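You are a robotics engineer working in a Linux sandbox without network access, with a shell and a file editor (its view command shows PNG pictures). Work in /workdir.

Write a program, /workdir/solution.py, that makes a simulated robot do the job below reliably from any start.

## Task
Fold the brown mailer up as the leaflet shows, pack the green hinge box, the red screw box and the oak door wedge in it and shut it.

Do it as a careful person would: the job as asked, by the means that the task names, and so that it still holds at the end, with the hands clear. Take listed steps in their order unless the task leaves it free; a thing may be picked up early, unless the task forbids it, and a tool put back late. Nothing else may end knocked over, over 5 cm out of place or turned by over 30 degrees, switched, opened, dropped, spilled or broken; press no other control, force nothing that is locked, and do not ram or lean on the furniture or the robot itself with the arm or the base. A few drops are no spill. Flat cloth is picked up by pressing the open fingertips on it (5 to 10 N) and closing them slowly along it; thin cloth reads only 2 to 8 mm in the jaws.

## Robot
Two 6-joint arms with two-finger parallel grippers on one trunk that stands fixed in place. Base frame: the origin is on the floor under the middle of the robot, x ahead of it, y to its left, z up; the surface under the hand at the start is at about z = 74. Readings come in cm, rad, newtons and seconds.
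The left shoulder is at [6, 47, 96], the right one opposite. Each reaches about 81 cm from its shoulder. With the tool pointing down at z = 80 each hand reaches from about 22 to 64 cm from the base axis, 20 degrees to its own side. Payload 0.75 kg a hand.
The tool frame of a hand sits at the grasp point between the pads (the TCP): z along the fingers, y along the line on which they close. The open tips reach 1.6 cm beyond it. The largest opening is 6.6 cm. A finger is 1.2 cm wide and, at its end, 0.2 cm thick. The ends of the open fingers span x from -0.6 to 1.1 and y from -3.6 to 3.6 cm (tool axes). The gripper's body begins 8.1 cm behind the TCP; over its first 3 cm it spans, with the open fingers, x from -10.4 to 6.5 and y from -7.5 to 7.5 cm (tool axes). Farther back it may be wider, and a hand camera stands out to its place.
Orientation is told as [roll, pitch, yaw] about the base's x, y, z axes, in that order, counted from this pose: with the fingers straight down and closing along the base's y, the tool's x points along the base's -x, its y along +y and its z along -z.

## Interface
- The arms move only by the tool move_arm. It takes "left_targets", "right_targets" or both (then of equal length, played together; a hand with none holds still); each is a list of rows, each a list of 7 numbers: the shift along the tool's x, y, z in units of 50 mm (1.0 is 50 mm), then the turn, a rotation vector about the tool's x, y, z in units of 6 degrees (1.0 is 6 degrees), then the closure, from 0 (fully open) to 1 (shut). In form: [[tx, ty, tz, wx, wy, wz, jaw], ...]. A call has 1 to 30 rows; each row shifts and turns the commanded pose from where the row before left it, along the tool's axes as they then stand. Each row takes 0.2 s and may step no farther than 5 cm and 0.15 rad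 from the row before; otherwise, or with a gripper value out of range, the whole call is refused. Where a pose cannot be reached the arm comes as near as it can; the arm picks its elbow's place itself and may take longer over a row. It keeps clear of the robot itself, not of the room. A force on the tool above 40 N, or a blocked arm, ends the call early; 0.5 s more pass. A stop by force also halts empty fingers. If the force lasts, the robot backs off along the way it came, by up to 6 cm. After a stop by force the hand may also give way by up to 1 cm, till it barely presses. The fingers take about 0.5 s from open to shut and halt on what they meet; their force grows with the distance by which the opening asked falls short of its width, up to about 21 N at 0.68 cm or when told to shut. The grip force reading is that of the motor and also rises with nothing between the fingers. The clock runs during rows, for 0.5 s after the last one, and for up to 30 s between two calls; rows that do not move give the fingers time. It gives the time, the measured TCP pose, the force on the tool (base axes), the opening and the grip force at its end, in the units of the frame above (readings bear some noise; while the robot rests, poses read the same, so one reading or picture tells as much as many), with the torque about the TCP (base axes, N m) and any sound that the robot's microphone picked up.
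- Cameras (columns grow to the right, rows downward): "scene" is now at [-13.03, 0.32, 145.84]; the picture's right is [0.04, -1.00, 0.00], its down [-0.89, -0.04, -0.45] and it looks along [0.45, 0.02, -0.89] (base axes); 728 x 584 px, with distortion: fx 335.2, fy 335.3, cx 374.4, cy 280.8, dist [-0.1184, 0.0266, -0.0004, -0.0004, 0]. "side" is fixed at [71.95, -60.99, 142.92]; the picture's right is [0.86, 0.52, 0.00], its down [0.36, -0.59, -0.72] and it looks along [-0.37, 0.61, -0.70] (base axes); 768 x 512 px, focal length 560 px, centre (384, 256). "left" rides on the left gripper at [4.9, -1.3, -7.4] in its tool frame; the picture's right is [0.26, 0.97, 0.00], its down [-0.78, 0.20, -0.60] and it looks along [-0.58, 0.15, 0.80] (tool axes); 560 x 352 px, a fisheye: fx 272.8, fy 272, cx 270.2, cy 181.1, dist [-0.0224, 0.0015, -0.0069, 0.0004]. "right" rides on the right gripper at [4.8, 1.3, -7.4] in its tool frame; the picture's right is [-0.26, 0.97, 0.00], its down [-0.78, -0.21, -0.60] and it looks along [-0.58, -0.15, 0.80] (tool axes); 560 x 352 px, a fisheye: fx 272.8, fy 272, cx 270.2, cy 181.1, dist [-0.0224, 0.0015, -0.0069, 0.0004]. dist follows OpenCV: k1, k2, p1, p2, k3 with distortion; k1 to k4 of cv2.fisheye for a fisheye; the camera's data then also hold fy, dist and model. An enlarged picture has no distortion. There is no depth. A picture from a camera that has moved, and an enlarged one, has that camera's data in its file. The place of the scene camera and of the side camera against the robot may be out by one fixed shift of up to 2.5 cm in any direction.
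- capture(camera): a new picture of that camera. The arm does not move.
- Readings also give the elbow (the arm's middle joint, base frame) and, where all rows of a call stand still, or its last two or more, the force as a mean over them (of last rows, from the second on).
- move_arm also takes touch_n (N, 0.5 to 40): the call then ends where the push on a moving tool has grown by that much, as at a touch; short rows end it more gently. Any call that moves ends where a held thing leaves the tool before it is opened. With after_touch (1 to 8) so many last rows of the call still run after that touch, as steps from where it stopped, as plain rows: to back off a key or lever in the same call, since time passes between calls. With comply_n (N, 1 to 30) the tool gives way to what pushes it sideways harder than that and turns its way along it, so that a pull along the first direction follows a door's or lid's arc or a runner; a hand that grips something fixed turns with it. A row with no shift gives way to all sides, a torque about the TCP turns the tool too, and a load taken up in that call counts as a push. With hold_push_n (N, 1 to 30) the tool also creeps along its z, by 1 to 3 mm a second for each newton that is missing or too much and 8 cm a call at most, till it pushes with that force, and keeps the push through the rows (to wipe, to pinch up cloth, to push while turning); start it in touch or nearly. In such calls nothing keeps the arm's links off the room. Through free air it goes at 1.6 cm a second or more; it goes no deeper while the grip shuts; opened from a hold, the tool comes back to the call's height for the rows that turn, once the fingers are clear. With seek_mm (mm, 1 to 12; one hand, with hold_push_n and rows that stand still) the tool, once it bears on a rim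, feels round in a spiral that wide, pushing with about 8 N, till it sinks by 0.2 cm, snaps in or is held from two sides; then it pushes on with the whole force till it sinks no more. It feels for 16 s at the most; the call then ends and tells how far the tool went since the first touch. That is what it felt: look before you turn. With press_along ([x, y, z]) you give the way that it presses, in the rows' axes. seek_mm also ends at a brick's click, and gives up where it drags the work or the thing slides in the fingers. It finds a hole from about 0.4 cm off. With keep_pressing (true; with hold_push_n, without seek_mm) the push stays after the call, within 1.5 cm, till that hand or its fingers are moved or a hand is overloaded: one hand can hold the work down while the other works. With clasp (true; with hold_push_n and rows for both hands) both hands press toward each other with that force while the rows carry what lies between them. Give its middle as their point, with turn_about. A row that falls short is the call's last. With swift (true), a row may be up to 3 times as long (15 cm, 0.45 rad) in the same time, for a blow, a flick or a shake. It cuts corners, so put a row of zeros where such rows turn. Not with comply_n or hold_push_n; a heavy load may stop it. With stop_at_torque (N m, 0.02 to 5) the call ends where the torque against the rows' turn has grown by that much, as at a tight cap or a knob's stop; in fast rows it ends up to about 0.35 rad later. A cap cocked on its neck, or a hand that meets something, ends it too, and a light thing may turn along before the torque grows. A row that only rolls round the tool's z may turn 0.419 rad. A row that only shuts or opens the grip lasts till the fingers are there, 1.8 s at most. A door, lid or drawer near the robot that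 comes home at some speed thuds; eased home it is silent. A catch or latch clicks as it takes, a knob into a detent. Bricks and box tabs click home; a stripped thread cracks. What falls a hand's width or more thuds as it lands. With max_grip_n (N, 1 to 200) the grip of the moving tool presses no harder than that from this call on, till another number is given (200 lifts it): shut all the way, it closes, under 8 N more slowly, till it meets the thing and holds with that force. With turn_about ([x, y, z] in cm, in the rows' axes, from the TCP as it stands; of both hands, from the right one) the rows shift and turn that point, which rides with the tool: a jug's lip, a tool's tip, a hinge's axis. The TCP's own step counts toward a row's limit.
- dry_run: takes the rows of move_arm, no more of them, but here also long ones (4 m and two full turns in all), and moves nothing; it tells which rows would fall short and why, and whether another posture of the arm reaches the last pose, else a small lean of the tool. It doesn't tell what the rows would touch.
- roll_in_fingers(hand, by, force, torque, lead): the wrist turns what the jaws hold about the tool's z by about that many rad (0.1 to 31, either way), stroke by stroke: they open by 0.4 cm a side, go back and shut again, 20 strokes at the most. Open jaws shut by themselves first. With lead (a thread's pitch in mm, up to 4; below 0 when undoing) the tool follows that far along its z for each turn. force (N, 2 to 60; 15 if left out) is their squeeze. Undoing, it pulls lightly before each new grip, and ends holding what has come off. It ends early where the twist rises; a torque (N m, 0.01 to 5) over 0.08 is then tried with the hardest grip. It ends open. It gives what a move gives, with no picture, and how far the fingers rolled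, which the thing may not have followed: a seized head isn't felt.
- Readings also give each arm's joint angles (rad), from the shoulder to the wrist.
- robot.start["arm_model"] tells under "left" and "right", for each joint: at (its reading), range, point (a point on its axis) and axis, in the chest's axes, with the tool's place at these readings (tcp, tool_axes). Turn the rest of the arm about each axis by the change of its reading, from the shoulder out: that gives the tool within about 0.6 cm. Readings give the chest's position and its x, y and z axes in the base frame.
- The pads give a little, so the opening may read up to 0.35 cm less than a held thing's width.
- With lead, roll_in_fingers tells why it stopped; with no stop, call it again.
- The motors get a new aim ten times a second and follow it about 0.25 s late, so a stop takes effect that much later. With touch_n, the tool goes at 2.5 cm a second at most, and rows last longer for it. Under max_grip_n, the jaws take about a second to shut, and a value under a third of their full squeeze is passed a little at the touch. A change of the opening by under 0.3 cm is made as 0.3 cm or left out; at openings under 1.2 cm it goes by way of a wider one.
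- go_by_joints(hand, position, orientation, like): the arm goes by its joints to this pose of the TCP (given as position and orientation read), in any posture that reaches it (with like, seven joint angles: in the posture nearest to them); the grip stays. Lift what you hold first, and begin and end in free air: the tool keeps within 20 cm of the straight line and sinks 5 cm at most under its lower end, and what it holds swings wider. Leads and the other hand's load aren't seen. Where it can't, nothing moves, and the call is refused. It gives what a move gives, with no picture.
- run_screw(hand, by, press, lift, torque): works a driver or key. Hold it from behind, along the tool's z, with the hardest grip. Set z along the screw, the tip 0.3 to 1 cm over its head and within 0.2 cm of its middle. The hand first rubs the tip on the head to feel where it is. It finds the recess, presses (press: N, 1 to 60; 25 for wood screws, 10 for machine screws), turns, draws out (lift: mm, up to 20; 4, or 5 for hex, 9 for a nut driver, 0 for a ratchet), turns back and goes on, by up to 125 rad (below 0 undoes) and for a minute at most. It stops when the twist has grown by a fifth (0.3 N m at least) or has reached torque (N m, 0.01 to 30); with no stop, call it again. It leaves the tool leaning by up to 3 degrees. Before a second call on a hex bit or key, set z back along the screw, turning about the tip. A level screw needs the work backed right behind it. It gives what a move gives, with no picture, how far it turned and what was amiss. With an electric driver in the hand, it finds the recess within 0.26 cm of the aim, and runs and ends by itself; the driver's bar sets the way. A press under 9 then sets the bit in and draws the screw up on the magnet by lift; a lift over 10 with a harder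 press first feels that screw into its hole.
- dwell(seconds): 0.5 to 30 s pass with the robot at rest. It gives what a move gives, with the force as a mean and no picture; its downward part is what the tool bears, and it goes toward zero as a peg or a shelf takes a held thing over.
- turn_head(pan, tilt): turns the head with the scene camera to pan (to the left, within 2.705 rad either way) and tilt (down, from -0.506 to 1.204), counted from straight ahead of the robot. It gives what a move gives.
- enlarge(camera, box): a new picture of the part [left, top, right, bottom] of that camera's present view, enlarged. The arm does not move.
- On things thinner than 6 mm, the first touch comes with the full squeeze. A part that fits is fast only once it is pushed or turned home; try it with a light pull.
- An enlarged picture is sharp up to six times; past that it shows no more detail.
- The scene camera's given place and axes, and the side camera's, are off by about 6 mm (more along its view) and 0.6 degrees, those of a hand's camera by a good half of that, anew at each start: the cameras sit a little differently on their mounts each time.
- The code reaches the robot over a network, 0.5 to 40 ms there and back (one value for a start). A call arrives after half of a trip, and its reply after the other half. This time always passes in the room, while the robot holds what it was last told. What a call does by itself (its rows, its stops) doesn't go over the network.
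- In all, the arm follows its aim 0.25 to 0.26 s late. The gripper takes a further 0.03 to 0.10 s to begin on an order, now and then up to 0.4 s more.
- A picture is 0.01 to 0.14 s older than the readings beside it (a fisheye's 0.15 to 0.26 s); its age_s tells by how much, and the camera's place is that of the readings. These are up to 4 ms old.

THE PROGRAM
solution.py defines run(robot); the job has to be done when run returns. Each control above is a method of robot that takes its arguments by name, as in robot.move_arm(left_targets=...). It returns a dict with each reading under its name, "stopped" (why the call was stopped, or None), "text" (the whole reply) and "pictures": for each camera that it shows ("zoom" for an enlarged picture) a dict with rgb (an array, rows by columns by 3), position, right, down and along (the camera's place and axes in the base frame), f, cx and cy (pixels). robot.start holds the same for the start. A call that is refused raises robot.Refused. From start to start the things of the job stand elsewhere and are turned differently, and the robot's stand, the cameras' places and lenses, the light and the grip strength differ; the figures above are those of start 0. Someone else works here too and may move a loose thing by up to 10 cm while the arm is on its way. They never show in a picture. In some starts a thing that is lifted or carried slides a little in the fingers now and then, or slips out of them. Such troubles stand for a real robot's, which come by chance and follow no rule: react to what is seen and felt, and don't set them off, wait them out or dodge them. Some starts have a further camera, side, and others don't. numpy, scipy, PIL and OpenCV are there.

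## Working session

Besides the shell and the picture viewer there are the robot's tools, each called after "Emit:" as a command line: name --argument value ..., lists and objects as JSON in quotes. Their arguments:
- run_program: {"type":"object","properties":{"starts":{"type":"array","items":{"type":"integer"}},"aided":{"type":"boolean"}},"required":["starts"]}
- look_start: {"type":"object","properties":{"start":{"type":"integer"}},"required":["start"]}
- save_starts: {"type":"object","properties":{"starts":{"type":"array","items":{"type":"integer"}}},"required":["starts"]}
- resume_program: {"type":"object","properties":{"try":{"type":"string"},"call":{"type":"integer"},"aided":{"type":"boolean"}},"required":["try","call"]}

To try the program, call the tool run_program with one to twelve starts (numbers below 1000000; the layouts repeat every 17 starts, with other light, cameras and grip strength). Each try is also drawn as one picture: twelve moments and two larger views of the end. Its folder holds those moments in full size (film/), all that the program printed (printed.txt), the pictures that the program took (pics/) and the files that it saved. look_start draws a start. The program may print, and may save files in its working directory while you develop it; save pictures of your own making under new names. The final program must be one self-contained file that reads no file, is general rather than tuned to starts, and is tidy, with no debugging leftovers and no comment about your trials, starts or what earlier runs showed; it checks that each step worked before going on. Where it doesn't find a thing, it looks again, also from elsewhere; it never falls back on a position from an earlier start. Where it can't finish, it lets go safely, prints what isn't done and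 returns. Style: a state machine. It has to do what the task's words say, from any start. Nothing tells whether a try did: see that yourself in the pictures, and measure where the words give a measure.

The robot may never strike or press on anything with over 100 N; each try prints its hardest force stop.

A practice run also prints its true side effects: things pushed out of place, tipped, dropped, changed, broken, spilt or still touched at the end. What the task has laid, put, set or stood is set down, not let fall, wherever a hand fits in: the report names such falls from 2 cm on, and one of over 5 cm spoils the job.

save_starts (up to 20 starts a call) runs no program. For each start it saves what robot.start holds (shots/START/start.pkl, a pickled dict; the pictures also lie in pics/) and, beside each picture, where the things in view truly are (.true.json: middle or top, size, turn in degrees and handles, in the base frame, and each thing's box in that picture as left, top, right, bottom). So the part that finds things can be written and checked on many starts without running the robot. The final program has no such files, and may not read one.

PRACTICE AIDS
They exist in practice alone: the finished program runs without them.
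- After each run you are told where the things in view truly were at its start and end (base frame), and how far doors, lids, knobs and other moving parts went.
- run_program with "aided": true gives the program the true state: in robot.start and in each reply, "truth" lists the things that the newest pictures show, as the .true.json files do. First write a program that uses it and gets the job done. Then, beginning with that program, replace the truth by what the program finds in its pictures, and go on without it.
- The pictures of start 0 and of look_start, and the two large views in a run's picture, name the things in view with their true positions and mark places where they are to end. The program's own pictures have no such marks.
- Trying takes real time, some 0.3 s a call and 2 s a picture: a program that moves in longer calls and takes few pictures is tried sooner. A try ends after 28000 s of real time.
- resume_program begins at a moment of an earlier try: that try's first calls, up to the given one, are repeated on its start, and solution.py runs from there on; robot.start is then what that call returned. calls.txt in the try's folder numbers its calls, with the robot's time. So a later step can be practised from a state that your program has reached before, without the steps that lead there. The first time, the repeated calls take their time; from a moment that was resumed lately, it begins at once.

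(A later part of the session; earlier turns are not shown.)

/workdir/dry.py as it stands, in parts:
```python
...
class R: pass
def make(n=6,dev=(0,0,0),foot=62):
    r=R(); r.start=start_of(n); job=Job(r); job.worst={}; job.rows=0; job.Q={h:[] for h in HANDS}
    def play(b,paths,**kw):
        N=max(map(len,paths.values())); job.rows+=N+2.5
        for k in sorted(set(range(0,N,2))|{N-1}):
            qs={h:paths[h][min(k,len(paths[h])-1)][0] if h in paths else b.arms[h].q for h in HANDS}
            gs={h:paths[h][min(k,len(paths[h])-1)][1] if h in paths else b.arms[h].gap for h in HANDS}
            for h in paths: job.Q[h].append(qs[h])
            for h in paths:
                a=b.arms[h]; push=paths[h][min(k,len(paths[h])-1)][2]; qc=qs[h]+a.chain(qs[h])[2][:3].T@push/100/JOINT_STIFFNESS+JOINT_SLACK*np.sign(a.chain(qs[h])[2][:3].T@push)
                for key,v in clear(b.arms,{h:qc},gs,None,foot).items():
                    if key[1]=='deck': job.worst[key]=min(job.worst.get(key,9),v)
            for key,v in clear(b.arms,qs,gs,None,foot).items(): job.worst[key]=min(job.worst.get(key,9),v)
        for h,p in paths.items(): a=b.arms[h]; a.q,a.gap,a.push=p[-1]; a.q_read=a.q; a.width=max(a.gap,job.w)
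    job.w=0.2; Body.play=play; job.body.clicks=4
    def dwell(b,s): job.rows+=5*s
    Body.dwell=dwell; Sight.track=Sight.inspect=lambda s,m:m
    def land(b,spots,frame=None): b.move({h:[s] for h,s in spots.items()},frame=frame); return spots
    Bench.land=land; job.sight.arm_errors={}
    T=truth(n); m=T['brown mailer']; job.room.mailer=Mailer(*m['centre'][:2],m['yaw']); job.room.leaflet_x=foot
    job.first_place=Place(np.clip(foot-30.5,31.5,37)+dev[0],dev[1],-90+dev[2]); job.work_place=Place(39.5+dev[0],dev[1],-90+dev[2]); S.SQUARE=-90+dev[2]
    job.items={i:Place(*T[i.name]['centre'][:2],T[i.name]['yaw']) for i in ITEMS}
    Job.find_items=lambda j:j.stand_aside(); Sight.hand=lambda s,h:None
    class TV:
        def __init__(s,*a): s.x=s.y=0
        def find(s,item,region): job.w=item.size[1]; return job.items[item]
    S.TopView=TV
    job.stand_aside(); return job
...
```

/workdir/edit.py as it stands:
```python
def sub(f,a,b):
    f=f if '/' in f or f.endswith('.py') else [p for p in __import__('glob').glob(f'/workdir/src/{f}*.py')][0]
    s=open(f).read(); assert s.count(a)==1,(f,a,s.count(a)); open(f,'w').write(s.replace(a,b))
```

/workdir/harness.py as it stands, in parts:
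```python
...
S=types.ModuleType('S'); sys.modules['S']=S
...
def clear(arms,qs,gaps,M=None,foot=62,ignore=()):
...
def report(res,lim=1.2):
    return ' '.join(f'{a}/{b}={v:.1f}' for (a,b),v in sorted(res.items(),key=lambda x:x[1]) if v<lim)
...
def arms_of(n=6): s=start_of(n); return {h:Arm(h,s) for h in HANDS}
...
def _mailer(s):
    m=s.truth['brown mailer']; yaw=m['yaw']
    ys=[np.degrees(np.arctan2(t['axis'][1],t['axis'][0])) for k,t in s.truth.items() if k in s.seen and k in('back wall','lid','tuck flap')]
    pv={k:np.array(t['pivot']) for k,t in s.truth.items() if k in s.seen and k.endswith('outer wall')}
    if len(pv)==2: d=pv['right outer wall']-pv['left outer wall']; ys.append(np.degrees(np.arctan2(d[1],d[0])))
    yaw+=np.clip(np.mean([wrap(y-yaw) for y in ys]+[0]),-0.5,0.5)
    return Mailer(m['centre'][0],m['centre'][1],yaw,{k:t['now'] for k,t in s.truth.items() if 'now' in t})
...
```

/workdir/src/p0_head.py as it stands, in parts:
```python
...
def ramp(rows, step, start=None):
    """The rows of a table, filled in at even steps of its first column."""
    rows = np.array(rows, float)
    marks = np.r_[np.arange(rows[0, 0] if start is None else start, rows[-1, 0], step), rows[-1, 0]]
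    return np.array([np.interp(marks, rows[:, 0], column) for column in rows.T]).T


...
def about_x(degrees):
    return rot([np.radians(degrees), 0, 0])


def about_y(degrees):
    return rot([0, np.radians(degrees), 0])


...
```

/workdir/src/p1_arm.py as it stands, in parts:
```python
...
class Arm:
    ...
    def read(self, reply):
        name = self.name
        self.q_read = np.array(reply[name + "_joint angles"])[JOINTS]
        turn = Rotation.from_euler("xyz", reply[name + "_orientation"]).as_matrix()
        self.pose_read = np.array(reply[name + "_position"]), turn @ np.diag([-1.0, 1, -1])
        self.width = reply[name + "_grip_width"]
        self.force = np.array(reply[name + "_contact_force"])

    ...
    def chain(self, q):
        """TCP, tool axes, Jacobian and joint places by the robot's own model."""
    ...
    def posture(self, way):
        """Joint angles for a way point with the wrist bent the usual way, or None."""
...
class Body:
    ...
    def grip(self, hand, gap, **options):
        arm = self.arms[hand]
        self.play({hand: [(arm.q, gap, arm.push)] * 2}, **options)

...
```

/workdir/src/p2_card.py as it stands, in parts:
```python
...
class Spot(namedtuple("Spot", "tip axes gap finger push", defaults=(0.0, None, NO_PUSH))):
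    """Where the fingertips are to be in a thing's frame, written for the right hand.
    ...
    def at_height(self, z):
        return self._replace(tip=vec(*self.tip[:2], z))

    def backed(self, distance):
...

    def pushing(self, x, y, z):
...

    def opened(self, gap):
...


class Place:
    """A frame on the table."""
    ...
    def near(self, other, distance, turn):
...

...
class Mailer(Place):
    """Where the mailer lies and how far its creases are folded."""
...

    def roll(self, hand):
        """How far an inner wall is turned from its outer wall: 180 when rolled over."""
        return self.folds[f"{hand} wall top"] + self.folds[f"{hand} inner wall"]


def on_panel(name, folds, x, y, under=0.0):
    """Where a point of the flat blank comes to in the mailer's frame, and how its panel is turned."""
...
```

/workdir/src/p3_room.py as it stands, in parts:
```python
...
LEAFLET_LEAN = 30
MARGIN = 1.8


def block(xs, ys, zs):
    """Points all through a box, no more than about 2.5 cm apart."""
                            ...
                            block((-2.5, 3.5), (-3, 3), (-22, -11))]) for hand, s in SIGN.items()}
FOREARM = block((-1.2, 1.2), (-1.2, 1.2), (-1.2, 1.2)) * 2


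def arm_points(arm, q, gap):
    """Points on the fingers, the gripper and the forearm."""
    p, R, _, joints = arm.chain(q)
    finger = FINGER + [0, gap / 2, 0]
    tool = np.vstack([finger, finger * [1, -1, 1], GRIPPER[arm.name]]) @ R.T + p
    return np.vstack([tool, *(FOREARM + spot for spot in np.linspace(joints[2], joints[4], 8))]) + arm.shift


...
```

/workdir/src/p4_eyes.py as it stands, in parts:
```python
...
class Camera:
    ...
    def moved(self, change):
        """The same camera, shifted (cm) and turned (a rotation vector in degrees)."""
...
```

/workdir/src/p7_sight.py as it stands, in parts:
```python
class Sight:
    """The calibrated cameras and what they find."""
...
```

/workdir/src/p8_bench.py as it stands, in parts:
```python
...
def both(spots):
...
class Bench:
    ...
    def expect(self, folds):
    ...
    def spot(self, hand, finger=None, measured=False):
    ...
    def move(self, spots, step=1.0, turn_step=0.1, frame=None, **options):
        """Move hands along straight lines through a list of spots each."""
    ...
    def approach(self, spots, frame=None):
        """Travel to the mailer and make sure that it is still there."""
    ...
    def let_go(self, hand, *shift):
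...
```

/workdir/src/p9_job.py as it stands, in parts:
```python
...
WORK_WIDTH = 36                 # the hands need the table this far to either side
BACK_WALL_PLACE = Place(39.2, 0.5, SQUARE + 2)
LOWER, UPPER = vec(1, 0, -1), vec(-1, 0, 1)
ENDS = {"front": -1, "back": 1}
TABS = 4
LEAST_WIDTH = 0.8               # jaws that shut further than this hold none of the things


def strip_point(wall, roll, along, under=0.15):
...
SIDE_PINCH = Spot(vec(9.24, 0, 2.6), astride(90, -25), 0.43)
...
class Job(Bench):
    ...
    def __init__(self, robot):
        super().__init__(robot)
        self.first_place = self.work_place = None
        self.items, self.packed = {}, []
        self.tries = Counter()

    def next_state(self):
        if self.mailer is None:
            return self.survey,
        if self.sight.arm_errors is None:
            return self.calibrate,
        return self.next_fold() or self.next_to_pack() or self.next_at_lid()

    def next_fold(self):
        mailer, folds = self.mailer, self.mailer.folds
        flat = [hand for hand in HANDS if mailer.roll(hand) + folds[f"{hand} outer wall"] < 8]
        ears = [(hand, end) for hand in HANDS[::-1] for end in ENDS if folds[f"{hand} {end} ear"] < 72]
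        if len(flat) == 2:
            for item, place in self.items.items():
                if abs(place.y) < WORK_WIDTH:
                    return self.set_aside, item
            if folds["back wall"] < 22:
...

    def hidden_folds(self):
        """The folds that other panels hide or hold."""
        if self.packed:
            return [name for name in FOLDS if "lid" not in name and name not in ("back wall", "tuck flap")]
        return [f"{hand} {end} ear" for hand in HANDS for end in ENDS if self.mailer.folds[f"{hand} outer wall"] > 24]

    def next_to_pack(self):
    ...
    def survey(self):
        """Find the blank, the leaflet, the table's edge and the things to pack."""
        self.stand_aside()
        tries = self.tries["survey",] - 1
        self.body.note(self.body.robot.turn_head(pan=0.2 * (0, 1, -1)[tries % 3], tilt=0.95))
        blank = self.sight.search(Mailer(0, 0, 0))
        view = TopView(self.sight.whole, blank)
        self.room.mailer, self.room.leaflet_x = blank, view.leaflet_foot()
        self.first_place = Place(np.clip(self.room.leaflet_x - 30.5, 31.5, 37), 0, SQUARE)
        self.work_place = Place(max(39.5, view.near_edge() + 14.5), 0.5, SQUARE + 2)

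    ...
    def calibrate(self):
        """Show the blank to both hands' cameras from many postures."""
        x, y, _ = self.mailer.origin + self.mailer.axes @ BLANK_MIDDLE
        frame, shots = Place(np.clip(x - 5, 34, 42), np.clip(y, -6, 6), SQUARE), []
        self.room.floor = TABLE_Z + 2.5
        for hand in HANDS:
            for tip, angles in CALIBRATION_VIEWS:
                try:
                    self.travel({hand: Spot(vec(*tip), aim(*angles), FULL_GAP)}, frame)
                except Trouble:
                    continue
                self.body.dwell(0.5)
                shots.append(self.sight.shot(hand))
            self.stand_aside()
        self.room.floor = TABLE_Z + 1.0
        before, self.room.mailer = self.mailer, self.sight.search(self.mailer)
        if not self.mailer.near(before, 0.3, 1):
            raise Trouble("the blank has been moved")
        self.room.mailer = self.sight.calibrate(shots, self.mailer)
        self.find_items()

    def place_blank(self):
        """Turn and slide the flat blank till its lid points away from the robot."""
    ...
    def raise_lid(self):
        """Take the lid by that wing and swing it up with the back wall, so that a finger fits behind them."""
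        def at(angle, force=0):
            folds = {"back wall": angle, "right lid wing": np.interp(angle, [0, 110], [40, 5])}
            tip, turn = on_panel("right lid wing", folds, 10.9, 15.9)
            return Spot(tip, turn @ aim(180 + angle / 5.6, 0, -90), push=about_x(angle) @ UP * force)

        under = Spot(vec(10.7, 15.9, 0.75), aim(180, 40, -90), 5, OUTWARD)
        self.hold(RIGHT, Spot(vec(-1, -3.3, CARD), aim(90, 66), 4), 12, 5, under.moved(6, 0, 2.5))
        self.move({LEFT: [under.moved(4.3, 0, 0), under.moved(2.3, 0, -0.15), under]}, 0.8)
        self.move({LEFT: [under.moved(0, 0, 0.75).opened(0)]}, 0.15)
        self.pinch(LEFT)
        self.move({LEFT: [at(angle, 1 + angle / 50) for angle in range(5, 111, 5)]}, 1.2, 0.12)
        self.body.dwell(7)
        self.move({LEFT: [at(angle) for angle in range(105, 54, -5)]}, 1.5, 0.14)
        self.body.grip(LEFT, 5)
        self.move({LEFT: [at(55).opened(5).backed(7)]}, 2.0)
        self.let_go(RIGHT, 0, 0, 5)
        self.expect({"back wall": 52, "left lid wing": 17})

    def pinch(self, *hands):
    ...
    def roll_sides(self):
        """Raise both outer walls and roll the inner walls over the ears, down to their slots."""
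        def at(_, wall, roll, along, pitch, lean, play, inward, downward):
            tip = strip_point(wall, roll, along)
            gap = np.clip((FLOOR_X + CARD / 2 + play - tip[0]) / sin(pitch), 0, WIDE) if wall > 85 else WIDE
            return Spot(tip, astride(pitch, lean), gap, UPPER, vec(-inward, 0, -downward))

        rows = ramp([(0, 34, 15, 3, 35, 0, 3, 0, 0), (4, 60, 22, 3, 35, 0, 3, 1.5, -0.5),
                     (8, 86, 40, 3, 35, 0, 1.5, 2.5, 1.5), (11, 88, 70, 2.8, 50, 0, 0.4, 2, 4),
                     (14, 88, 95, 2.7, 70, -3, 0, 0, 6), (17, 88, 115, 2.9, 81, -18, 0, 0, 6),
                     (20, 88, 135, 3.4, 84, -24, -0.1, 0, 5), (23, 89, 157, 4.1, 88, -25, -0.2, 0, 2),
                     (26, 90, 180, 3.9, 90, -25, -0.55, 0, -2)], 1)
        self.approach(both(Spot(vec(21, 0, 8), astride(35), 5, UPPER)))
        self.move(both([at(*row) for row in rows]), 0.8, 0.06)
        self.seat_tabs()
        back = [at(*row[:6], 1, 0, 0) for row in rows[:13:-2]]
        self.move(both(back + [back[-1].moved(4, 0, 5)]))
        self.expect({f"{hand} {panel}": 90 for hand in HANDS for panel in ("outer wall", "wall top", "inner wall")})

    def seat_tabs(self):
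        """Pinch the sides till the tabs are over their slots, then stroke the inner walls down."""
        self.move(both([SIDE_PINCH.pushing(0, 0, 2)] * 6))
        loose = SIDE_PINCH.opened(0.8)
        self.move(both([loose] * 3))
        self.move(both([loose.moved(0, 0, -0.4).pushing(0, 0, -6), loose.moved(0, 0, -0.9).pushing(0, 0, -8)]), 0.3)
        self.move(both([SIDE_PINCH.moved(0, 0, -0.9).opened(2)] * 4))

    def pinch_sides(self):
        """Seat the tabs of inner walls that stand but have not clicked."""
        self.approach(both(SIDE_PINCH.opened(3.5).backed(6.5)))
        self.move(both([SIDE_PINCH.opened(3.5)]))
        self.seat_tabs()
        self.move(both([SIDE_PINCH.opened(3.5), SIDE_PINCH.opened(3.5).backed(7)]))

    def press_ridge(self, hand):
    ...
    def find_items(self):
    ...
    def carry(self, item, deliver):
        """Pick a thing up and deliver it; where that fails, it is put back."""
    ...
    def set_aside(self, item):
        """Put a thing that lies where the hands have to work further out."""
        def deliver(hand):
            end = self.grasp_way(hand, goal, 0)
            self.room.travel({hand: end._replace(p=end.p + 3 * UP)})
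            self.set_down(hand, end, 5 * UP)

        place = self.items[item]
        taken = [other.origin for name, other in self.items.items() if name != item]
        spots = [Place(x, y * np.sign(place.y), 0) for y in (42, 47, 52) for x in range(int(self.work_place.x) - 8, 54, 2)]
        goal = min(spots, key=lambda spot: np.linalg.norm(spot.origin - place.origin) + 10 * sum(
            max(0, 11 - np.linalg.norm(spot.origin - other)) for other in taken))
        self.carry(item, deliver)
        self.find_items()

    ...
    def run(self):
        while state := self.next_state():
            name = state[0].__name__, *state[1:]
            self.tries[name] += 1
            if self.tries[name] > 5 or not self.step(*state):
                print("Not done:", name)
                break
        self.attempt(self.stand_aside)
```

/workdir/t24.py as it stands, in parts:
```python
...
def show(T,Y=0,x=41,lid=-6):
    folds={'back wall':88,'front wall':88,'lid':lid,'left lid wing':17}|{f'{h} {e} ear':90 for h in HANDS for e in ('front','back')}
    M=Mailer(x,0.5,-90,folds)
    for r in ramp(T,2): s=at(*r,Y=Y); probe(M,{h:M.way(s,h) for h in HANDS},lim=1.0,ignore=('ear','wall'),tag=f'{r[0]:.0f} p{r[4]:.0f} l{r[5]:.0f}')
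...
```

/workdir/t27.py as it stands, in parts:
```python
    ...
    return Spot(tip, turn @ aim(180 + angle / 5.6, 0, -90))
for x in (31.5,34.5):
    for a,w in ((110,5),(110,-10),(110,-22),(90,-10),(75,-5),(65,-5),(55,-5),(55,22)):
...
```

```bash
cd /workdir; export OMP_NUM_THREADS=1; python3 - <<'E'
from edit import sub
sub('p9','''        """Take the lid by that wing and swing it up with the back wall, so that a finger fits behind them."""
        def at(angle, force=0):
            folds = {"back wall": angle, "right lid wing": np.interp(angle, [0, 110], [40, 5])}
            tip, turn = on_panel("right lid wing", folds, 10.9, 15.9)
            return Spot(tip, turn @ aim(180 + angle / 5.6, 0, -90), push=about_x(angle) @ UP * force)
''','''        """Take the lid by that wing and swing it up with the back wall, so that a finger fits behind them.

        The wing is bent flat again, out of the way of the side that will rise next to it.
        """
        def at(angle, wing, azimuth=20, force=0):
            tip, turn = on_panel("right lid wing", {"back wall": angle, "right lid wing": wing}, 10.9, 15.9)
            return Spot(tip, turn @ aim(180 + azimuth, 0, -90), push=about_x(angle) @ UP * force)
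''')
sub('p9','''        self.move({LEFT: [at(angle, 1 + angle / 50) for angle in range(5, 111, 5)]}, 1.2, 0.12)
        self.body.dwell(7)
        self.move({LEFT: [at(angle) for angle in range(105, 54, -5)]}, 1.5, 0.14)
        self.body.grip(LEFT, 5)
        self.move({LEFT: [at(55).opened(5).backed(7)]}, 2.0)
        self.let_go(RIGHT, 0, 0, 5)
        self.expect({"back wall": 52, "left lid wing": 17})
''','''        self.move({LEFT: [at(*row) for row in ramp([(5, 38, 1, 1), (70, 16, 13, 2.4), (110, -16, 20, 3.2)], 5)]}, 1.2, 0.12)
        self.body.dwell(7)
        self.move({LEFT: [at(*row) for row in ramp([(58, -2), (105, -10)], 5)[::-1]]}, 1.5, 0.14)
        self.body.grip(LEFT, 5)
        self.move({LEFT: [at(58, -2).opened(5).backed(7)]}, 2.0)
        self.let_go(RIGHT, 0, 0, 5)
        self.expect({"back wall": 50, "left lid wing": 0})
''')
sub('p9','31.5, 37), 0, SQUARE)','31.5, 34.5), 0, SQUARE)')
# seat the tabs from where the fingers stand
sub('p9','''        self.move(both([SIDE_PINCH.pushing(0, 0, 2)] * 6))
        loose = SIDE_PINCH.opened(0.8)
        self.move(both([loose] * 3))
        self.move(both([loose.moved(0, 0, -0.4).pushing(0, 0, -6), loose.moved(0, 0, -0.9).pushing(0, 0, -8)]), 0.3)
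        self.move(both([SIDE_PINCH.moved(0, 0, -0.9).opened(2)] * 4))
''','''        spots = both(SIDE_PINCH)
        for _ in range(4):
            self.move({hand: [spot.pushing(0, 0, 2)] * 5 for hand, spot in spots.items()})
            stuck = [hand for hand in HANDS if self.arms[hand].width > 1.2]
            if not stuck:
                break
            for hand in stuck:
                spots[hand] = SIDE_PINCH.at_height(self.spot(hand, measured=True).tip[2] + 0.25)
        self.move({hand: [spot.opened(0.8)] * 3 for hand, spot in spots.items()})
        low = SIDE_PINCH.moved(0, 0, -0.9).opened(0.8)
        self.move(both([low.moved(0, 0, 0.5).pushing(0, 0, -6), low.pushing(0, 0, -8)]), 0.3)
        self.move(both([low.opened(2)] * 4))
''')
sub('p9','''        self.approach(both(SIDE_PINCH.opened(3.5).backed(6.5)))
        self.move(both([SIDE_PINCH.opened(3.5)]))
        self.seat_tabs()
        self.move(both([SIDE_PINCH.opened(3.5), SIDE_PINCH.opened(3.5).backed(7)]))
''','''        wide = SIDE_PINCH.opened(4.5)
        self.approach(both(wide.backed(6.5)))
        self.move(both([wide]))
        self.seat_tabs()
        self.move(both([wide, wide.backed(7)]))
''')
s=open('src/p9_job.py').read()
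a=s.index('    def next_fold(self)'); b=s.index('    def hidden_folds')
s=s[:a]+'''    def next_at_walls(self):
        """Steps while both sides lie flat."""
        mailer, folds = self.mailer, self.mailer.folds
        if not all(map(mailer.side_flat, HANDS)):
            return None
        for item, place in self.items.items():
            if abs(place.y) < WORK_WIDTH:
                return self.set_aside, item
        if folds["back wall"] < 22:
            if not mailer.near(self.first_place, 2.5, 6):
                return self.place_blank,
            return (self.lift_wing if folds["left lid wing"] < 10 else self.raise_lid),
        if folds["back wall"] < 78 and folds["front wall"] < 12:
            place, leeway, step = BACK_WALL_PLACE, (1.2, 4), self.fold_back_wall
        elif folds["front wall"] < 66 and not self.tries["fold_ear", RIGHT, "front"]:
            place, leeway = self.front_wall_place, (2.2, 6)
            step = self.lift_front_wall if folds["front wall"] < 12 else self.fold_front_wall
        else:
            place, leeway, step = SIDES_PLACE, (1.8, 5), None
        return (self.slide_blank, place) if not mailer.near(place, *leeway) else step and (step,)

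    def next_at_sides(self):
        mailer, folds = self.mailer, self.mailer.folds
        if self.packed:
            return None
        for hand, end in itertools.product(HANDS[::-1], ENDS):
            if folds[f"{hand} {end} ear"] < 70 and folds[f"{hand} outer wall"] < 24:
                return self.fold_ear, hand, end
        for hand in HANDS:
            if folds[f"{hand} outer wall"] < 24:
                return (self.curl_side if mailer.side_flat(hand) else self.raise_side), hand
        if not all(folds[f"{hand} outer wall"] > 78 and mailer.roll(hand) > 120 for hand in HANDS):
            return (self.roll_sides if self.tries["square_walls",] > self.tries["roll_sides",] else self.square_walls),
        for hand in HANDS:
            if self.tries["press_ridge", hand] <= self.tries["pinch_sides",]:
                return self.press_ridge, hand
        return (self.pinch_sides,) if self.body.clicks < TABS and self.tries["pinch_sides",] < 3 else None

'''+s[b:]
s=s.replace("return self.next_fold() or self.next_to_pack()","return self.next_at_walls() or self.next_at_sides() or self.next_to_pack()")
s=s.replace("self.work_place = Place(max","self.front_wall_place = Place(max").replace("self.first_place = self.work_place = None","self.first_place = self.front_wall_place = None").replace("range(int(self.work_place.x) - 8, 54, 2)","range(int(self.front_wall_place.x) - 8, 54, 2)")
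s=s.replace("LOWER, UPPER =","SIDES_PLACE = Place(38, 0, SQUARE)\nLOWER, UPPER =")
s=s.replace('''        self.expect({f"{hand} {panel}": 90 for hand in HANDS for panel in ("outer wall", "wall top", "inner wall")})
''','''        self.expect(SIDES_ROLLED)
''').replace('''TABS = 4
''','''TABS = 4
SIDES_ROLLED = {f"{hand} {panel}": 90 for hand in HANDS
                for panel in ("front ear", "back ear", "outer wall", "wall top", "inner wall")}
''').replace('''        self.find_items()
        self.carry(item, deliver)
        self.packed''','''        self.expect(SIDES_ROLLED)
        self.find_items()
        self.carry(item, deliver)
        self.packed''').replace("if self.tries[name] > 5 or","if self.tries[name] > (9 if name[0].endswith(\"blank\") else 5) or")
open('src/p9_job.py','w').write(s)
sub('p2','''    def roll(self, hand):''','''    def side_flat(self, hand):
        """Whether a side lies too flat for a finger to get under its end."""
        return 2 * self.folds[f"{hand} outer wall"] + self.roll(hand) < 7

    def roll(self, hand):''')
# a thing in the jaws needs room too
sub('p3','''def arm_points(arm, q, gap):
    """Points on the fingers, the gripper and the forearm."""
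    p, R, _, joints = arm.chain(q)
    finger = FINGER + [0, gap / 2, 0]
    tool = np.vstack([finger, finger * [1, -1, 1], GRIPPER[arm.name]]) @ R.T + p
''','''def arm_points(arm, q, gap):
    """Points on the fingers, what they hold, the gripper and the forearm."""
    p, R, _, joints = arm.chain(q)
    loaded = arm.gap == 0 and arm.width > LEAST_WIDTH
    finger = FINGER + [0, (arm.width if loaded else gap) / 2, 0]
    tool = np.vstack([finger, finger * [1, -1, 1], GRIPPER[arm.name], *[LOAD] * loaded]) @ R.T + p
''')
sub('p3','''FOREARM = block''','''LOAD = block((-4.6, 4.6), (-2.1, 2.1), (0, 2.1)) @ about_y(16)
FOREARM = block''')
sub('p3','MARGIN = 1.8\n','MARGIN = 1.8\nLEAST_WIDTH = 0.8             # jaws that shut further than this hold none of the things\n')
sub('p9','LEAST_WIDTH = 0.8               # jaws that shut further than this hold none of the things\n','')
s=open('dry.py').read()
s=s.replace("Sight.track=Sight.inspect=lambda s,m:m","Sight.track=Sight.inspect=lambda s,m,*a:m").replace("31.5,37)","31.5,34.5)").replace("job.work_place=Place(39.5+dev[0],dev[1],-90+dev[2])","job.front_wall_place=Place(39.5+dev[0],dev[1],-90+dev[2]); S.SIDES_PLACE=Place(38+dev[0],dev[1],-90+dev[2])").replace("job.work_place","job.front_wall_place")
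open('dry.py','w').write(s)
E
python3 - <<'E'
from harness import *
R=aim(0,106); print((LOAD@R.T).min(0),(LOAD@R.T).max(0))
E
python3 dry.py 6;  python3 dry.py 6 -1.7 0 4;  python3 dry.py 6 1.7 0 -4
```

```text
[-4.6 -2.1 -2.1] [4.6 2.1 0. ]Traceback (most recent call last):
  File "/workdir/dry.py", line 45, in <module>
    a=list(map(float,sys.argv[1:])); go(make(int(a[0]) if a else 6,a[1:4] or (0,0,0)),len(a)>1)
                                     ~~^^^^^^^^^^^^^^^^^^^^^^^^^^^^^^^^^^^^^^^^^^^^^^^^^^^^^^^^
  File "/workdir/dry.py", line 38, in go
    try: st[0](*st[1:]); job.inspect()
         ~~~~~^^^^^^^^^
  File "/workdir/src/p9_job.py", line 443, in set_aside
    self.find_items()
    ~~~~~~~~~~~~~~~^^
  File "/workdir/dry.py", line 28, in <lambda>
    Job.find_items=lambda j:j.stand_aside(); Sight.hand=lambda s,h:None
                            ~~~~~~~~~~~~~^^
  File "/workdir/src/p9_job.py", line 121, in stand_aside
    self.room.travel({hand: parked(hand, (28, 46, 97)) for hand in HANDS})
    ~~~~~~~~~~~~~~~~^^^^^^^^^^^^^^^^^^^^^^^^^^^^^^^^^^^^^^^^^^^^^^^^^^^^^^
  File "/workdir/src/p3_room.py", line 125, in travel
    routes[hand] = self.route(hand, goals[hand], postures[OTHER[hand]])
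                   ~~~~~~~~~~^^^^^^^^^^^^^^^^^^^^^^^^^^^^^^^^^^^^^^^^^^
  File "/workdir/src/p3_room.py", line 77, in route
    other = cKDTree(arm_points(other, other_posture, other.gap))
                    ~~~~~~~~~~^^^^^^^^^^^^^^^^^^^^^^^^^^^^^^^^^
  File "/workdir/src/p3_room.py", line 39, in arm_points
    tool = np.vstack([finger, finger * [1, -1, 1], GRIPPER[arm.name], *[LOAD] * loaded]) @ R.T + p
                                                                       ~~~~~~~^~~~~~~~
TypeError: can't multiply sequence by non-int of type 'numpy.bool'
Traceback (most recent call last):
  File "/workdir/dry.py", line 45, in <module>
    a=list(map(float,sys.argv[1:])); go(make(int(a[0]) if a else 6,a[1:4] or (0,0,0)),len(a)>1)
                                     ~~^^^^^^^^^^^^^^^^^^^^^^^^^^^^^^^^^^^^^^^^^^^^^^^^^^^^^^^^
  File "/workdir/dry.py", line 38, in go
    try: st[0](*st[1:]); job.inspect()
         ~~~~~^^^^^^^^^
  File "/workdir/src/p9_job.py", line 443, in set_aside
    self.find_items()
    ~~~~~~~~~~~~~~~^^
  File "/workdir/dry.py", line 28, in <lambda>
    Job.find_items=lambda j:j.stand_aside(); Sight.hand=lambda s,h:None
                            ~~~~~~~~~~~~~^^
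  File "/workdir/src/p9_job.py", line 121, in stand_aside
    self.room.travel({hand: parked(hand, (28, 46, 97)) for hand in HANDS})
    ~~~~~~~~~~~~~~~~^^^^^^^^^^^^^^^^^^^^^^^^^^^^^^^^^^^^^^^^^^^^^^^^^^^^^^
  File "/workdir/src/p3_room.py", line 125, in travel
    routes[hand] = self.route(hand, goals[hand], postures[OTHER[hand]])
                   ~~~~~~~~~~^^^^^^^^^^^^^^^^^^^^^^^^^^^^^^^^^^^^^^^^^^
  File "/workdir/src/p3_room.py", line 77, in route
    other = cKDTree(arm_points(other, other_posture, other.gap))
                    ~~~~~~~~~~^^^^^^^^^^^^^^^^^^^^^^^^^^^^^^^^^
  File "/workdir/src/p3_room.py", line 39, in arm_points
    tool = np.vstack([finger, finger * [1, -1, 1], GRIPPER[arm.name], *[LOAD] * loaded]) @ R.T + p
                                                                       ~~~~~~~^~~~~~~~
TypeError: can't multiply sequence by non-int of type 'numpy.bool'
Traceback (most recent call last):
  File "/workdir/dry.py", line 45, in <module>
    a=list(map(float,sys.argv[1:])); go(make(int(a[0]) if a else 6,a[1:4] or (0,0,0)),len(a)>1)
                                     ~~^^^^^^^^^^^^^^^^^^^^^^^^^^^^^^^^^^^^^^^^^^^^^^^^^^^^^^^^
  File "/workdir/dry.py", line 38, in go
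    try: st[0](*st[1:]); job.inspect()
         ~~~~~^^^^^^^^^
  File "/workdir/src/p9_job.py", line 443, in set_aside
    self.find_items()
    ~~~~~~~~~~~~~~~^^
  File "/workdir/dry.py", line 28, in <lambda>
    Job.find_items=lambda j:j.stand_aside(); Sight.hand=lambda s,h:None
                            ~~~~~~~~~~~~~^^
  File "/workdir/src/p9_job.py", line 121, in stand_aside
    self.room.travel({hand: parked(hand, (28, 46, 97)) for hand in HANDS})
    ~~~~~~~~~~~~~~~~^^^^^^^^^^^^^^^^^^^^^^^^^^^^^^^^^^^^^^^^^^^^^^^^^^^^^^
  File "/workdir/src/p3_room.py", line 125, in travel
    routes[hand] = self.route(hand, goals[hand], postures[OTHER[hand]])
                   ~~~~~~~~~~^^^^^^^^^^^^^^^^^^^^^^^^^^^^^^^^^^^^^^^^^^
  File "/workdir/src/p3_room.py", line 77, in route
    other = cKDTree(arm_points(other, other_posture, other.gap))
                    ~~~~~~~~~~^^^^^^^^^^^^^^^^^^^^^^^^^^^^^^^^^
  File "/workdir/src/p3_room.py", line 39, in arm_points
    tool = np.vstack([finger, finger * [1, -1, 1], GRIPPER[arm.name], *[LOAD] * loaded]) @ R.T + p
                                                                       ~~~~~~~^~~~~~~~
TypeError: can't multiply sequence by non-int of type 'numpy.bool'
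```

```bash
cd /workdir; export OMP_NUM_THREADS=1; python3 - <<'E'
from edit import sub
sub('p3','*[LOAD] * loaded]','LOAD if loaded else finger]')
E
python3 dry.py 6 2>&1 | tail -40;  python3 dry.py 6 -1.7 0 4 2>&1 | tail;  python3 dry.py 6 1.7 0 -4 2>&1 | tail
```

```text
set_aside oak door wedge 19s cpu1.2 q4min 0.89  
set_aside red screw box 22s cpu1.3 q4min 0.78  
place_blank 12s cpu0.5 q4min 0.61  
lift_wing 22s cpu0.7 q4min 0.63 l.rail/right arm=0.6 
raise_lid 45s cpu1.3 q4min 0.77 r.cube/deck=0.2 
slide_blank  10s cpu0.5 q4min 0.55  
fold_back_wall 36s cpu1.0 q4min 0.67  
lift_front_wall 21s cpu0.9 q4min 0.69  
fold_front_wall 29s cpu0.9 q4min 0.50  
fold_ear right front 28s cpu0.8 q4min 0.72  
fold_ear right back 26s cpu0.8 q4min 0.72  
fold_ear left front 28s cpu0.8 q4min 0.70  
fold_ear left back 27s cpu0.8 q4min 0.77  
curl_side left 24s cpu0.9 q4min 0.53  
raise_side left 29s cpu0.8 q4min 0.66  
curl_side right 23s cpu0.9 q4min 0.59  
raise_side right 29s cpu1.0 q4min 0.72  
square_walls 46s cpu1.9 q4min 0.44 l.rail/right arm=0.3 l.finger/right arm=0.6 
roll_sides 28s cpu1.2 q4min 0.57  
press_ridge left 8s cpu0.4 q4min 0.97  
press_ridge right 8s cpu0.4 q4min 0.97  
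pack green hinge box 29s cpu1.9 q4min 0.67  
pack oak door wedge 29s cpu1.7 q4min 0.78  
pack red screw box 28s cpu1.8 q4min 0.78  
fold_wings 29s cpu1.1 q4min 0.80  
crease_tuck_flap 31s cpu1.0 q4min 0.73  
tuck_in 20s cpu0.8 q4min 0.73  
press_lid 23s cpu0.7 q4min 0.73  
place_blank 13s cpu0.5 q4min 0.62 l.d405/right arm=-0.2 
lift_wing 22s cpu0.7 q4min 0.63 l.rail/right arm=0.6 
raise_lid 44s cpu1.3 q4min 0.71 r.cube/deck=-1.6 r.motor/deck=0.2 
fold_ear left front 28s cpu0.8 q4min 0.67 l.rail/deck=-0.3 
square_walls 44s cpu1.8 q4min 0.53 l.cube/deck=-1.8 l.rail/right arm=0.3 l.finger/right arm=0.6 
fold_wings 29s cpu1.1 q4min 0.78 l.rail/right arm=0.6 
lift_wing 22s cpu0.7 q4min 0.62 l.rail/right arm=0.6 
square_walls 7s cpu0.5 q4min 0.97  TROUBLE the left hand cannot reach [52.  6. 83.] [297]
TROUBLE the left hand cannot reach [52.  6. 83.] [297]
```

```bash
cd /workdir; export OMP_NUM_THREADS=1; cat > t28.py <<'E'
from harness import *
folds={'back wall':84,'front wall':86,'lid':-22,'left outer wall':37,'right outer wall':37,'left inner wall':14,'right inner wall':14}|{f'{h} {e} ear':90 for h in HANDS for e in ('front','back')}
hold=Spot(vec(0, -1, CARD), aim(-90, 100), 4)
def back(angle,lid,az,pitch,X=5.5,up=3):
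    tip,_=on_panel("lid",{"back wall":angle,"lid":lid},X,LID_Y+up,0.45); return Spot(tip,aim(az,pitch))
def front(angle,az,pitch,X=6):
    tip,_=on_panel("front wall",{"front wall":angle},X,-FLOOR_Y-5.2,0.3); return Spot(tip,aim(az,pitch))
for az,pitch,X in ((202,25,5.5),(196,25,5.5),(202,15,6.5),(196,15,7),(205,12,7)):
  for x,yaw in ((40,-95),(40.5,-86)):
    for a,l,la,ll in ((72,-22,84,-22),(80,-22,84,-22),(100,-22,96,-8)):
        M=Mailer(x,0,yaw,folds|{'back wall':la,'lid':ll}); s=back(a,l,az,pitch,X)
        q=arms_of()['left'].posture(M.way(s,'left'))
        print(f'{az} {pitch} {X} x{x} a{a}:','NONE' if q is None else report(clear(arms_of(),{'left':q},{'left':0},M),1.0)+f' q2={q[2]:.2f}',end=' | ')
    print()
for az,pitch,X in ((125,42,6),(135,42,6),(125,55,7),(140,50,7),(135,50,7.5)):
  for x,yaw in ((37,-85),(37,-95)):
    M=Mailer(x,0,yaw,folds)
    for s in (front(60,az,pitch,X).backed(1.5),front(99,az,pitch,X)):
        A=arms_of(); q={'left':A['left'].posture(M.way(s,'left')),'right':A['right'].posture(M.way(hold,'right'))}
        print(f'{az} {pitch} {X} x{x}',report(clear(A,q,{'left':0,'right':4},M,ignore=('front wall',)),1.2),end=' | ')
    print()
E
python3 t28.py
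```

```text
202 25 5.5 x40 a72: NONE | 202 25 5.5 x40 a80: l.finger/lW=-0.1 l.finger/lid=0.0 l.rail/lW=0.3 q2=0.80 | 202 25 5.5 x40 a100: l.finger/lid=-0.1 l.finger/lW=-0.1 l.rail/lW=0.2 q2=1.07 | 
202 25 5.5 x40.5 a72: l.finger/lW=-0.1 l.rail/lW=0.2 l.finger/lid=0.2 q2=1.07 | 202 25 5.5 x40.5 a80: l.finger/lW=-0.1 l.finger/lid=0.0 l.rail/lW=0.3 q2=1.14 | 202 25 5.5 x40.5 a100: l.finger/lid=-0.1 l.finger/lW=-0.1 l.rail/lW=0.2 q2=1.33 | 
196 25 5.5 x40 a72: l.rail/lW=-0.1 l.finger/lid=-0.1 l.finger/lW=-0.1 q2=0.89 | 196 25 5.5 x40 a80: l.finger/lid=-0.1 l.finger/lW=-0.1 l.rail/lW=0.2 q2=1.00 | 196 25 5.5 x40 a100: l.finger/lW=-0.1 l.finger/lid=-0.0 l.rail/lW=0.3 q2=1.21 | 
196 25 5.5 x40.5 a72: l.rail/lW=-0.1 l.finger/lid=-0.1 l.finger/lW=-0.1 q2=1.21 | 196 25 5.5 x40.5 a80: l.finger/lid=-0.1 l.finger/lW=-0.1 l.rail/lW=0.2 q2=1.28 | 196 25 5.5 x40.5 a100: l.finger/lW=-0.1 l.finger/lid=-0.0 l.rail/lW=0.3 q2=1.44 | 
202 15 6.5 x40 a72: NONE | 202 15 6.5 x40 a80: NONE | 202 15 6.5 x40 a100: l.finger/lW=-0.1 l.finger/lid=0.0 l.rail/lI=0.7 q2=1.06 | 
202 15 6.5 x40.5 a72: l.finger/lW=0.0 q2=1.08 | 202 15 6.5 x40.5 a80: l.finger/lW=-0.1 l.finger/lid=-0.0 l.rail/lI=0.5 l.rail/lW=0.5 q2=1.16 | 202 15 6.5 x40.5 a100: l.finger/lW=-0.1 l.finger/lid=0.0 l.rail/lI=0.7 q2=1.34 | 
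196 15 7 x40 a72: l.finger/lW=-0.0 l.rail/lI=0.1 q2=0.91 | 196 15 7 x40 a80: l.finger/lW=-0.1 l.rail/lI=0.3 l.finger/lid=0.5 q2=1.01 | 196 15 7 x40 a100: l.finger/lW=-0.1 l.cube/lI=0.4 l.finger/lid=0.4 l.motor/lI=0.7 l.rail/lI=0.8 q2=1.23 | 
196 15 7 x40.5 a72: l.finger/lW=-0.0 l.rail/lI=0.1 q2=1.24 | 196 15 7 x40.5 a80: l.finger/lW=-0.1 l.rail/lI=0.3 l.finger/lid=0.5 q2=1.31 | 196 15 7 x40.5 a100: l.finger/lW=-0.1 l.cube/lI=0.4 l.finger/lid=0.4 l.motor/lI=0.7 l.rail/lI=0.8 q2=1.48 | 
205 12 7 x40 a72: NONE | 205 12 7 x40 a80: NONE | 205 12 7 x40 a100: l.finger/lW=0.1 l.rail/lI=0.1 l.finger/lid=0.6 q2=0.97 | 
205 12 7 x40.5 a72: l.finger/lW=0.5 q2=0.99 | 205 12 7 x40.5 a80: l.finger/lW=-0.1 l.rail/lI=0.4 l.finger/lid=0.6 q2=1.08 | 205 12 7 x40.5 a100: l.finger/lW=0.1 l.rail/lI=0.1 l.finger/lid=0.6 q2=1.28 | 
125 42 6 x37 l.cube/deck=-1.2 l.rail/deck=0.9 | 125 42 6 x37 l.rail/right arm=0.3 l.finger/right arm=0.6 l.finger/lFE=0.6 l.tip/right arm=0.8 | 
125 42 6 x37 l.cube/deck=0.1 l.rail/deck=0.9 | 125 42 6 x37 l.rail/right arm=0.3 l.finger/right arm=0.6 l.finger/lFE=0.6 l.tip/right arm=0.8 | 
135 42 6 x37 l.cube/deck=-1.0 l.rail/deck=0.9 | 135 42 6 x37 l.finger/lFE=0.1 l.finger/right arm=0.3 l.tip/right arm=0.8 | 
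135 42 6 x37 l.rail/deck=0.9 | 135 42 6 x37 l.finger/lFE=0.1 l.finger/right arm=0.3 l.tip/right arm=0.8 | 
125 55 7 x37 l.cube/deck=0.0 | 125 55 7 x37 l.finger/lFE=0.2 l.rail/right arm=0.4 l.finger/right arm=0.5 l.d405/right arm=0.7 l.tip/right arm=1.0 | 
125 55 7 x37  | 125 55 7 x37 l.finger/lFE=0.2 l.rail/right arm=0.4 l.finger/right arm=0.5 l.d405/right arm=0.7 l.tip/right arm=1.0 | 
140 50 7 x37 l.cube/deck=0.4 | 140 50 7 x37 l.finger/lFE=-0.1 l.finger/right arm=0.5 l.tip/right arm=1.0 | 
140 50 7 x37  | 140 50 7 x37 l.finger/lFE=-0.1 l.finger/right arm=0.5 l.tip/right arm=1.0 | 
135 50 7.5 x37 l.cube/deck=-0.1 | 135 50 7.5 x37 l.finger/lFE=0.3 l.finger/right arm=0.9 l.tip/right arm=1.1 | 
135 50 7.5 x37  | 135 50 7.5 x37 l.finger/lFE=0.3 l.finger/right arm=0.9 l.tip/right arm=1.1 | 
```

```bash
cd /workdir; export OMP_NUM_THREADS=1; cat > t28.py <<'E'
from harness import *
folds={'back wall':84,'front wall':86,'lid':-22}|{f'{h} {e} ear':90 for h in HANDS for e in ('front','back')}
sprung={f'left {k}':v for k,v in (('outer wall',52),('wall top',35),('inner wall',55))}
def back(angle,az,pitch,X,r):
    tip,_=on_panel("back wall",{"back wall":angle},X,FLOOR_Y+r,0.45); return Spot(tip,aim(az,pitch))
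for az,pitch,X,r in ((202,22,6,5.4),(202,17,7.5,5),(208,17,7.5,5),(208,17,8,4.6),(198,17,8,4.6)):
  for x,yaw,f in ((41,-95,{}),(38,-90,sprung)):
    for a,la in ((68,84),(84,86),(102,100)):
        M=Mailer(x,0,yaw,folds|{'back wall':la}|f); s=back(a,az,pitch,X,r)
        q=arms_of()['left'].posture(M.way(s,'left'))
        print(f'{az} {pitch} {X} x{x} a{a}:','NONE' if q is None else report(clear(arms_of(),{'left':q},{'left':0},M),1.0)+f' q2={q[2]:.2f}',end=' | ')
    print()
E
python3 t28.py
```

```text
202 22 6 x41 a68: NONE | 202 22 6 x41 a84: l.finger/lW=-0.1 l.finger/lid=0.1 l.rail/lW=0.2 l.finger/lBE=0.4 l.finger/B=0.4 l.d405/lW=0.6 q2=0.87 | 202 22 6 x41 a102: l.finger/B=-0.0 l.finger/lBE=0.0 l.finger/lW=0.1 l.finger/lid=0.1 l.rail/lW=0.4 l.d405/lW=0.4 q2=1.02 | 
202 22 6 x38 a68: l.finger/lW=-0.1 l.d405/lW=0.5 l.finger/lid=0.5 l.rail/lW=0.7 q2=1.18 | 202 22 6 x38 a84: l.finger/lW=-0.1 l.finger/lid=0.1 l.rail/lW=0.2 l.finger/lBE=0.4 l.finger/B=0.4 l.d405/lW=0.6 l.finger/lI=0.7 q2=1.27 | 202 22 6 x38 a102: l.finger/lT=-0.1 l.finger/B=-0.0 l.finger/lI=-0.0 l.finger/lBE=0.0 l.finger/lW=0.1 l.finger/lid=0.1 l.finger/lO=0.2 l.rail/lW=0.4 l.d405/lW=0.4 q2=1.36 | 
202 17 7.5 x41 a68: NONE | 202 17 7.5 x41 a84: NONE | 202 17 7.5 x41 a102: l.finger/lW=-0.1 l.finger/B=0.5 l.finger/lBE=0.6 l.finger/lid=0.9 q2=1.02 | 
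202 17 7.5 x38 a68: l.finger/lW=0.3 q2=1.21 | 202 17 7.5 x38 a84: l.finger/lW=-0.1 l.finger/B=0.4 l.finger/lBE=0.5 l.finger/lO=0.5 l.finger/lI=0.7 l.finger/lid=0.9 l.finger/lT=0.9 q2=1.29 | 202 17 7.5 x38 a102: l.finger/lW=-0.1 l.finger/lI=-0.1 l.finger/lO=0.0 l.finger/lT=0.1 l.finger/B=0.5 l.finger/lBE=0.6 l.finger/lid=0.9 q2=1.38 | 
208 17 7.5 x41 a68: NONE | 208 17 7.5 x41 a84: NONE | 208 17 7.5 x41 a102: NONE | 
208 17 7.5 x38 a68: l.finger/lW=0.5 q2=1.05 | 208 17 7.5 x38 a84: l.finger/lW=-0.1 l.finger/B=0.5 l.finger/lBE=0.6 l.finger/lid=0.9 q2=1.15 | 208 17 7.5 x38 a102: l.finger/lW=-0.1 l.finger/lI=-0.1 l.finger/lO=0.1 l.finger/lT=0.1 l.finger/B=0.6 l.finger/lBE=0.6 l.finger/lid=1.0 q2=1.24 | 
208 17 8 x41 a68: NONE | 208 17 8 x41 a84: NONE | 208 17 8 x41 a102: NONE | 
208 17 8 x38 a68: l.cube/table=0.8 l.finger/lW=0.9 q2=1.07 | 208 17 8 x38 a84: l.finger/lW=0.4 l.finger/B=0.7 l.finger/lBE=0.7 l.finger/lO=1.0 q2=1.16 | 208 17 8 x38 a102: l.finger/lI=-0.1 l.finger/lO=-0.0 l.finger/lT=0.3 l.finger/lW=0.3 l.finger/B=0.8 l.finger/lBE=0.8 q2=1.25 | 
198 17 8 x41 a68: NONE | 198 17 8 x41 a84: l.finger/lW=0.4 l.finger/B=0.6 l.finger/lBE=0.6 q2=1.02 | 198 17 8 x41 a102: l.finger/lW=0.3 l.finger/B=0.6 l.finger/lBE=0.6 q2=1.13 | 
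198 17 8 x38 a68: l.finger/lW=0.6 l.cube/table=0.8 q2=1.31 | 198 17 8 x38 a84: l.finger/lO=0.1 l.finger/lW=0.4 l.finger/lI=0.4 l.finger/B=0.6 l.finger/lBE=0.6 l.finger/lT=0.6 q2=1.38 | 198 17 8 x38 a102: l.finger/lI=-0.0 l.finger/lO=0.0 l.finger/lW=0.3 l.finger/lT=0.3 l.finger/B=0.6 l.finger/lBE=0.6 q2=1.46 | 
```

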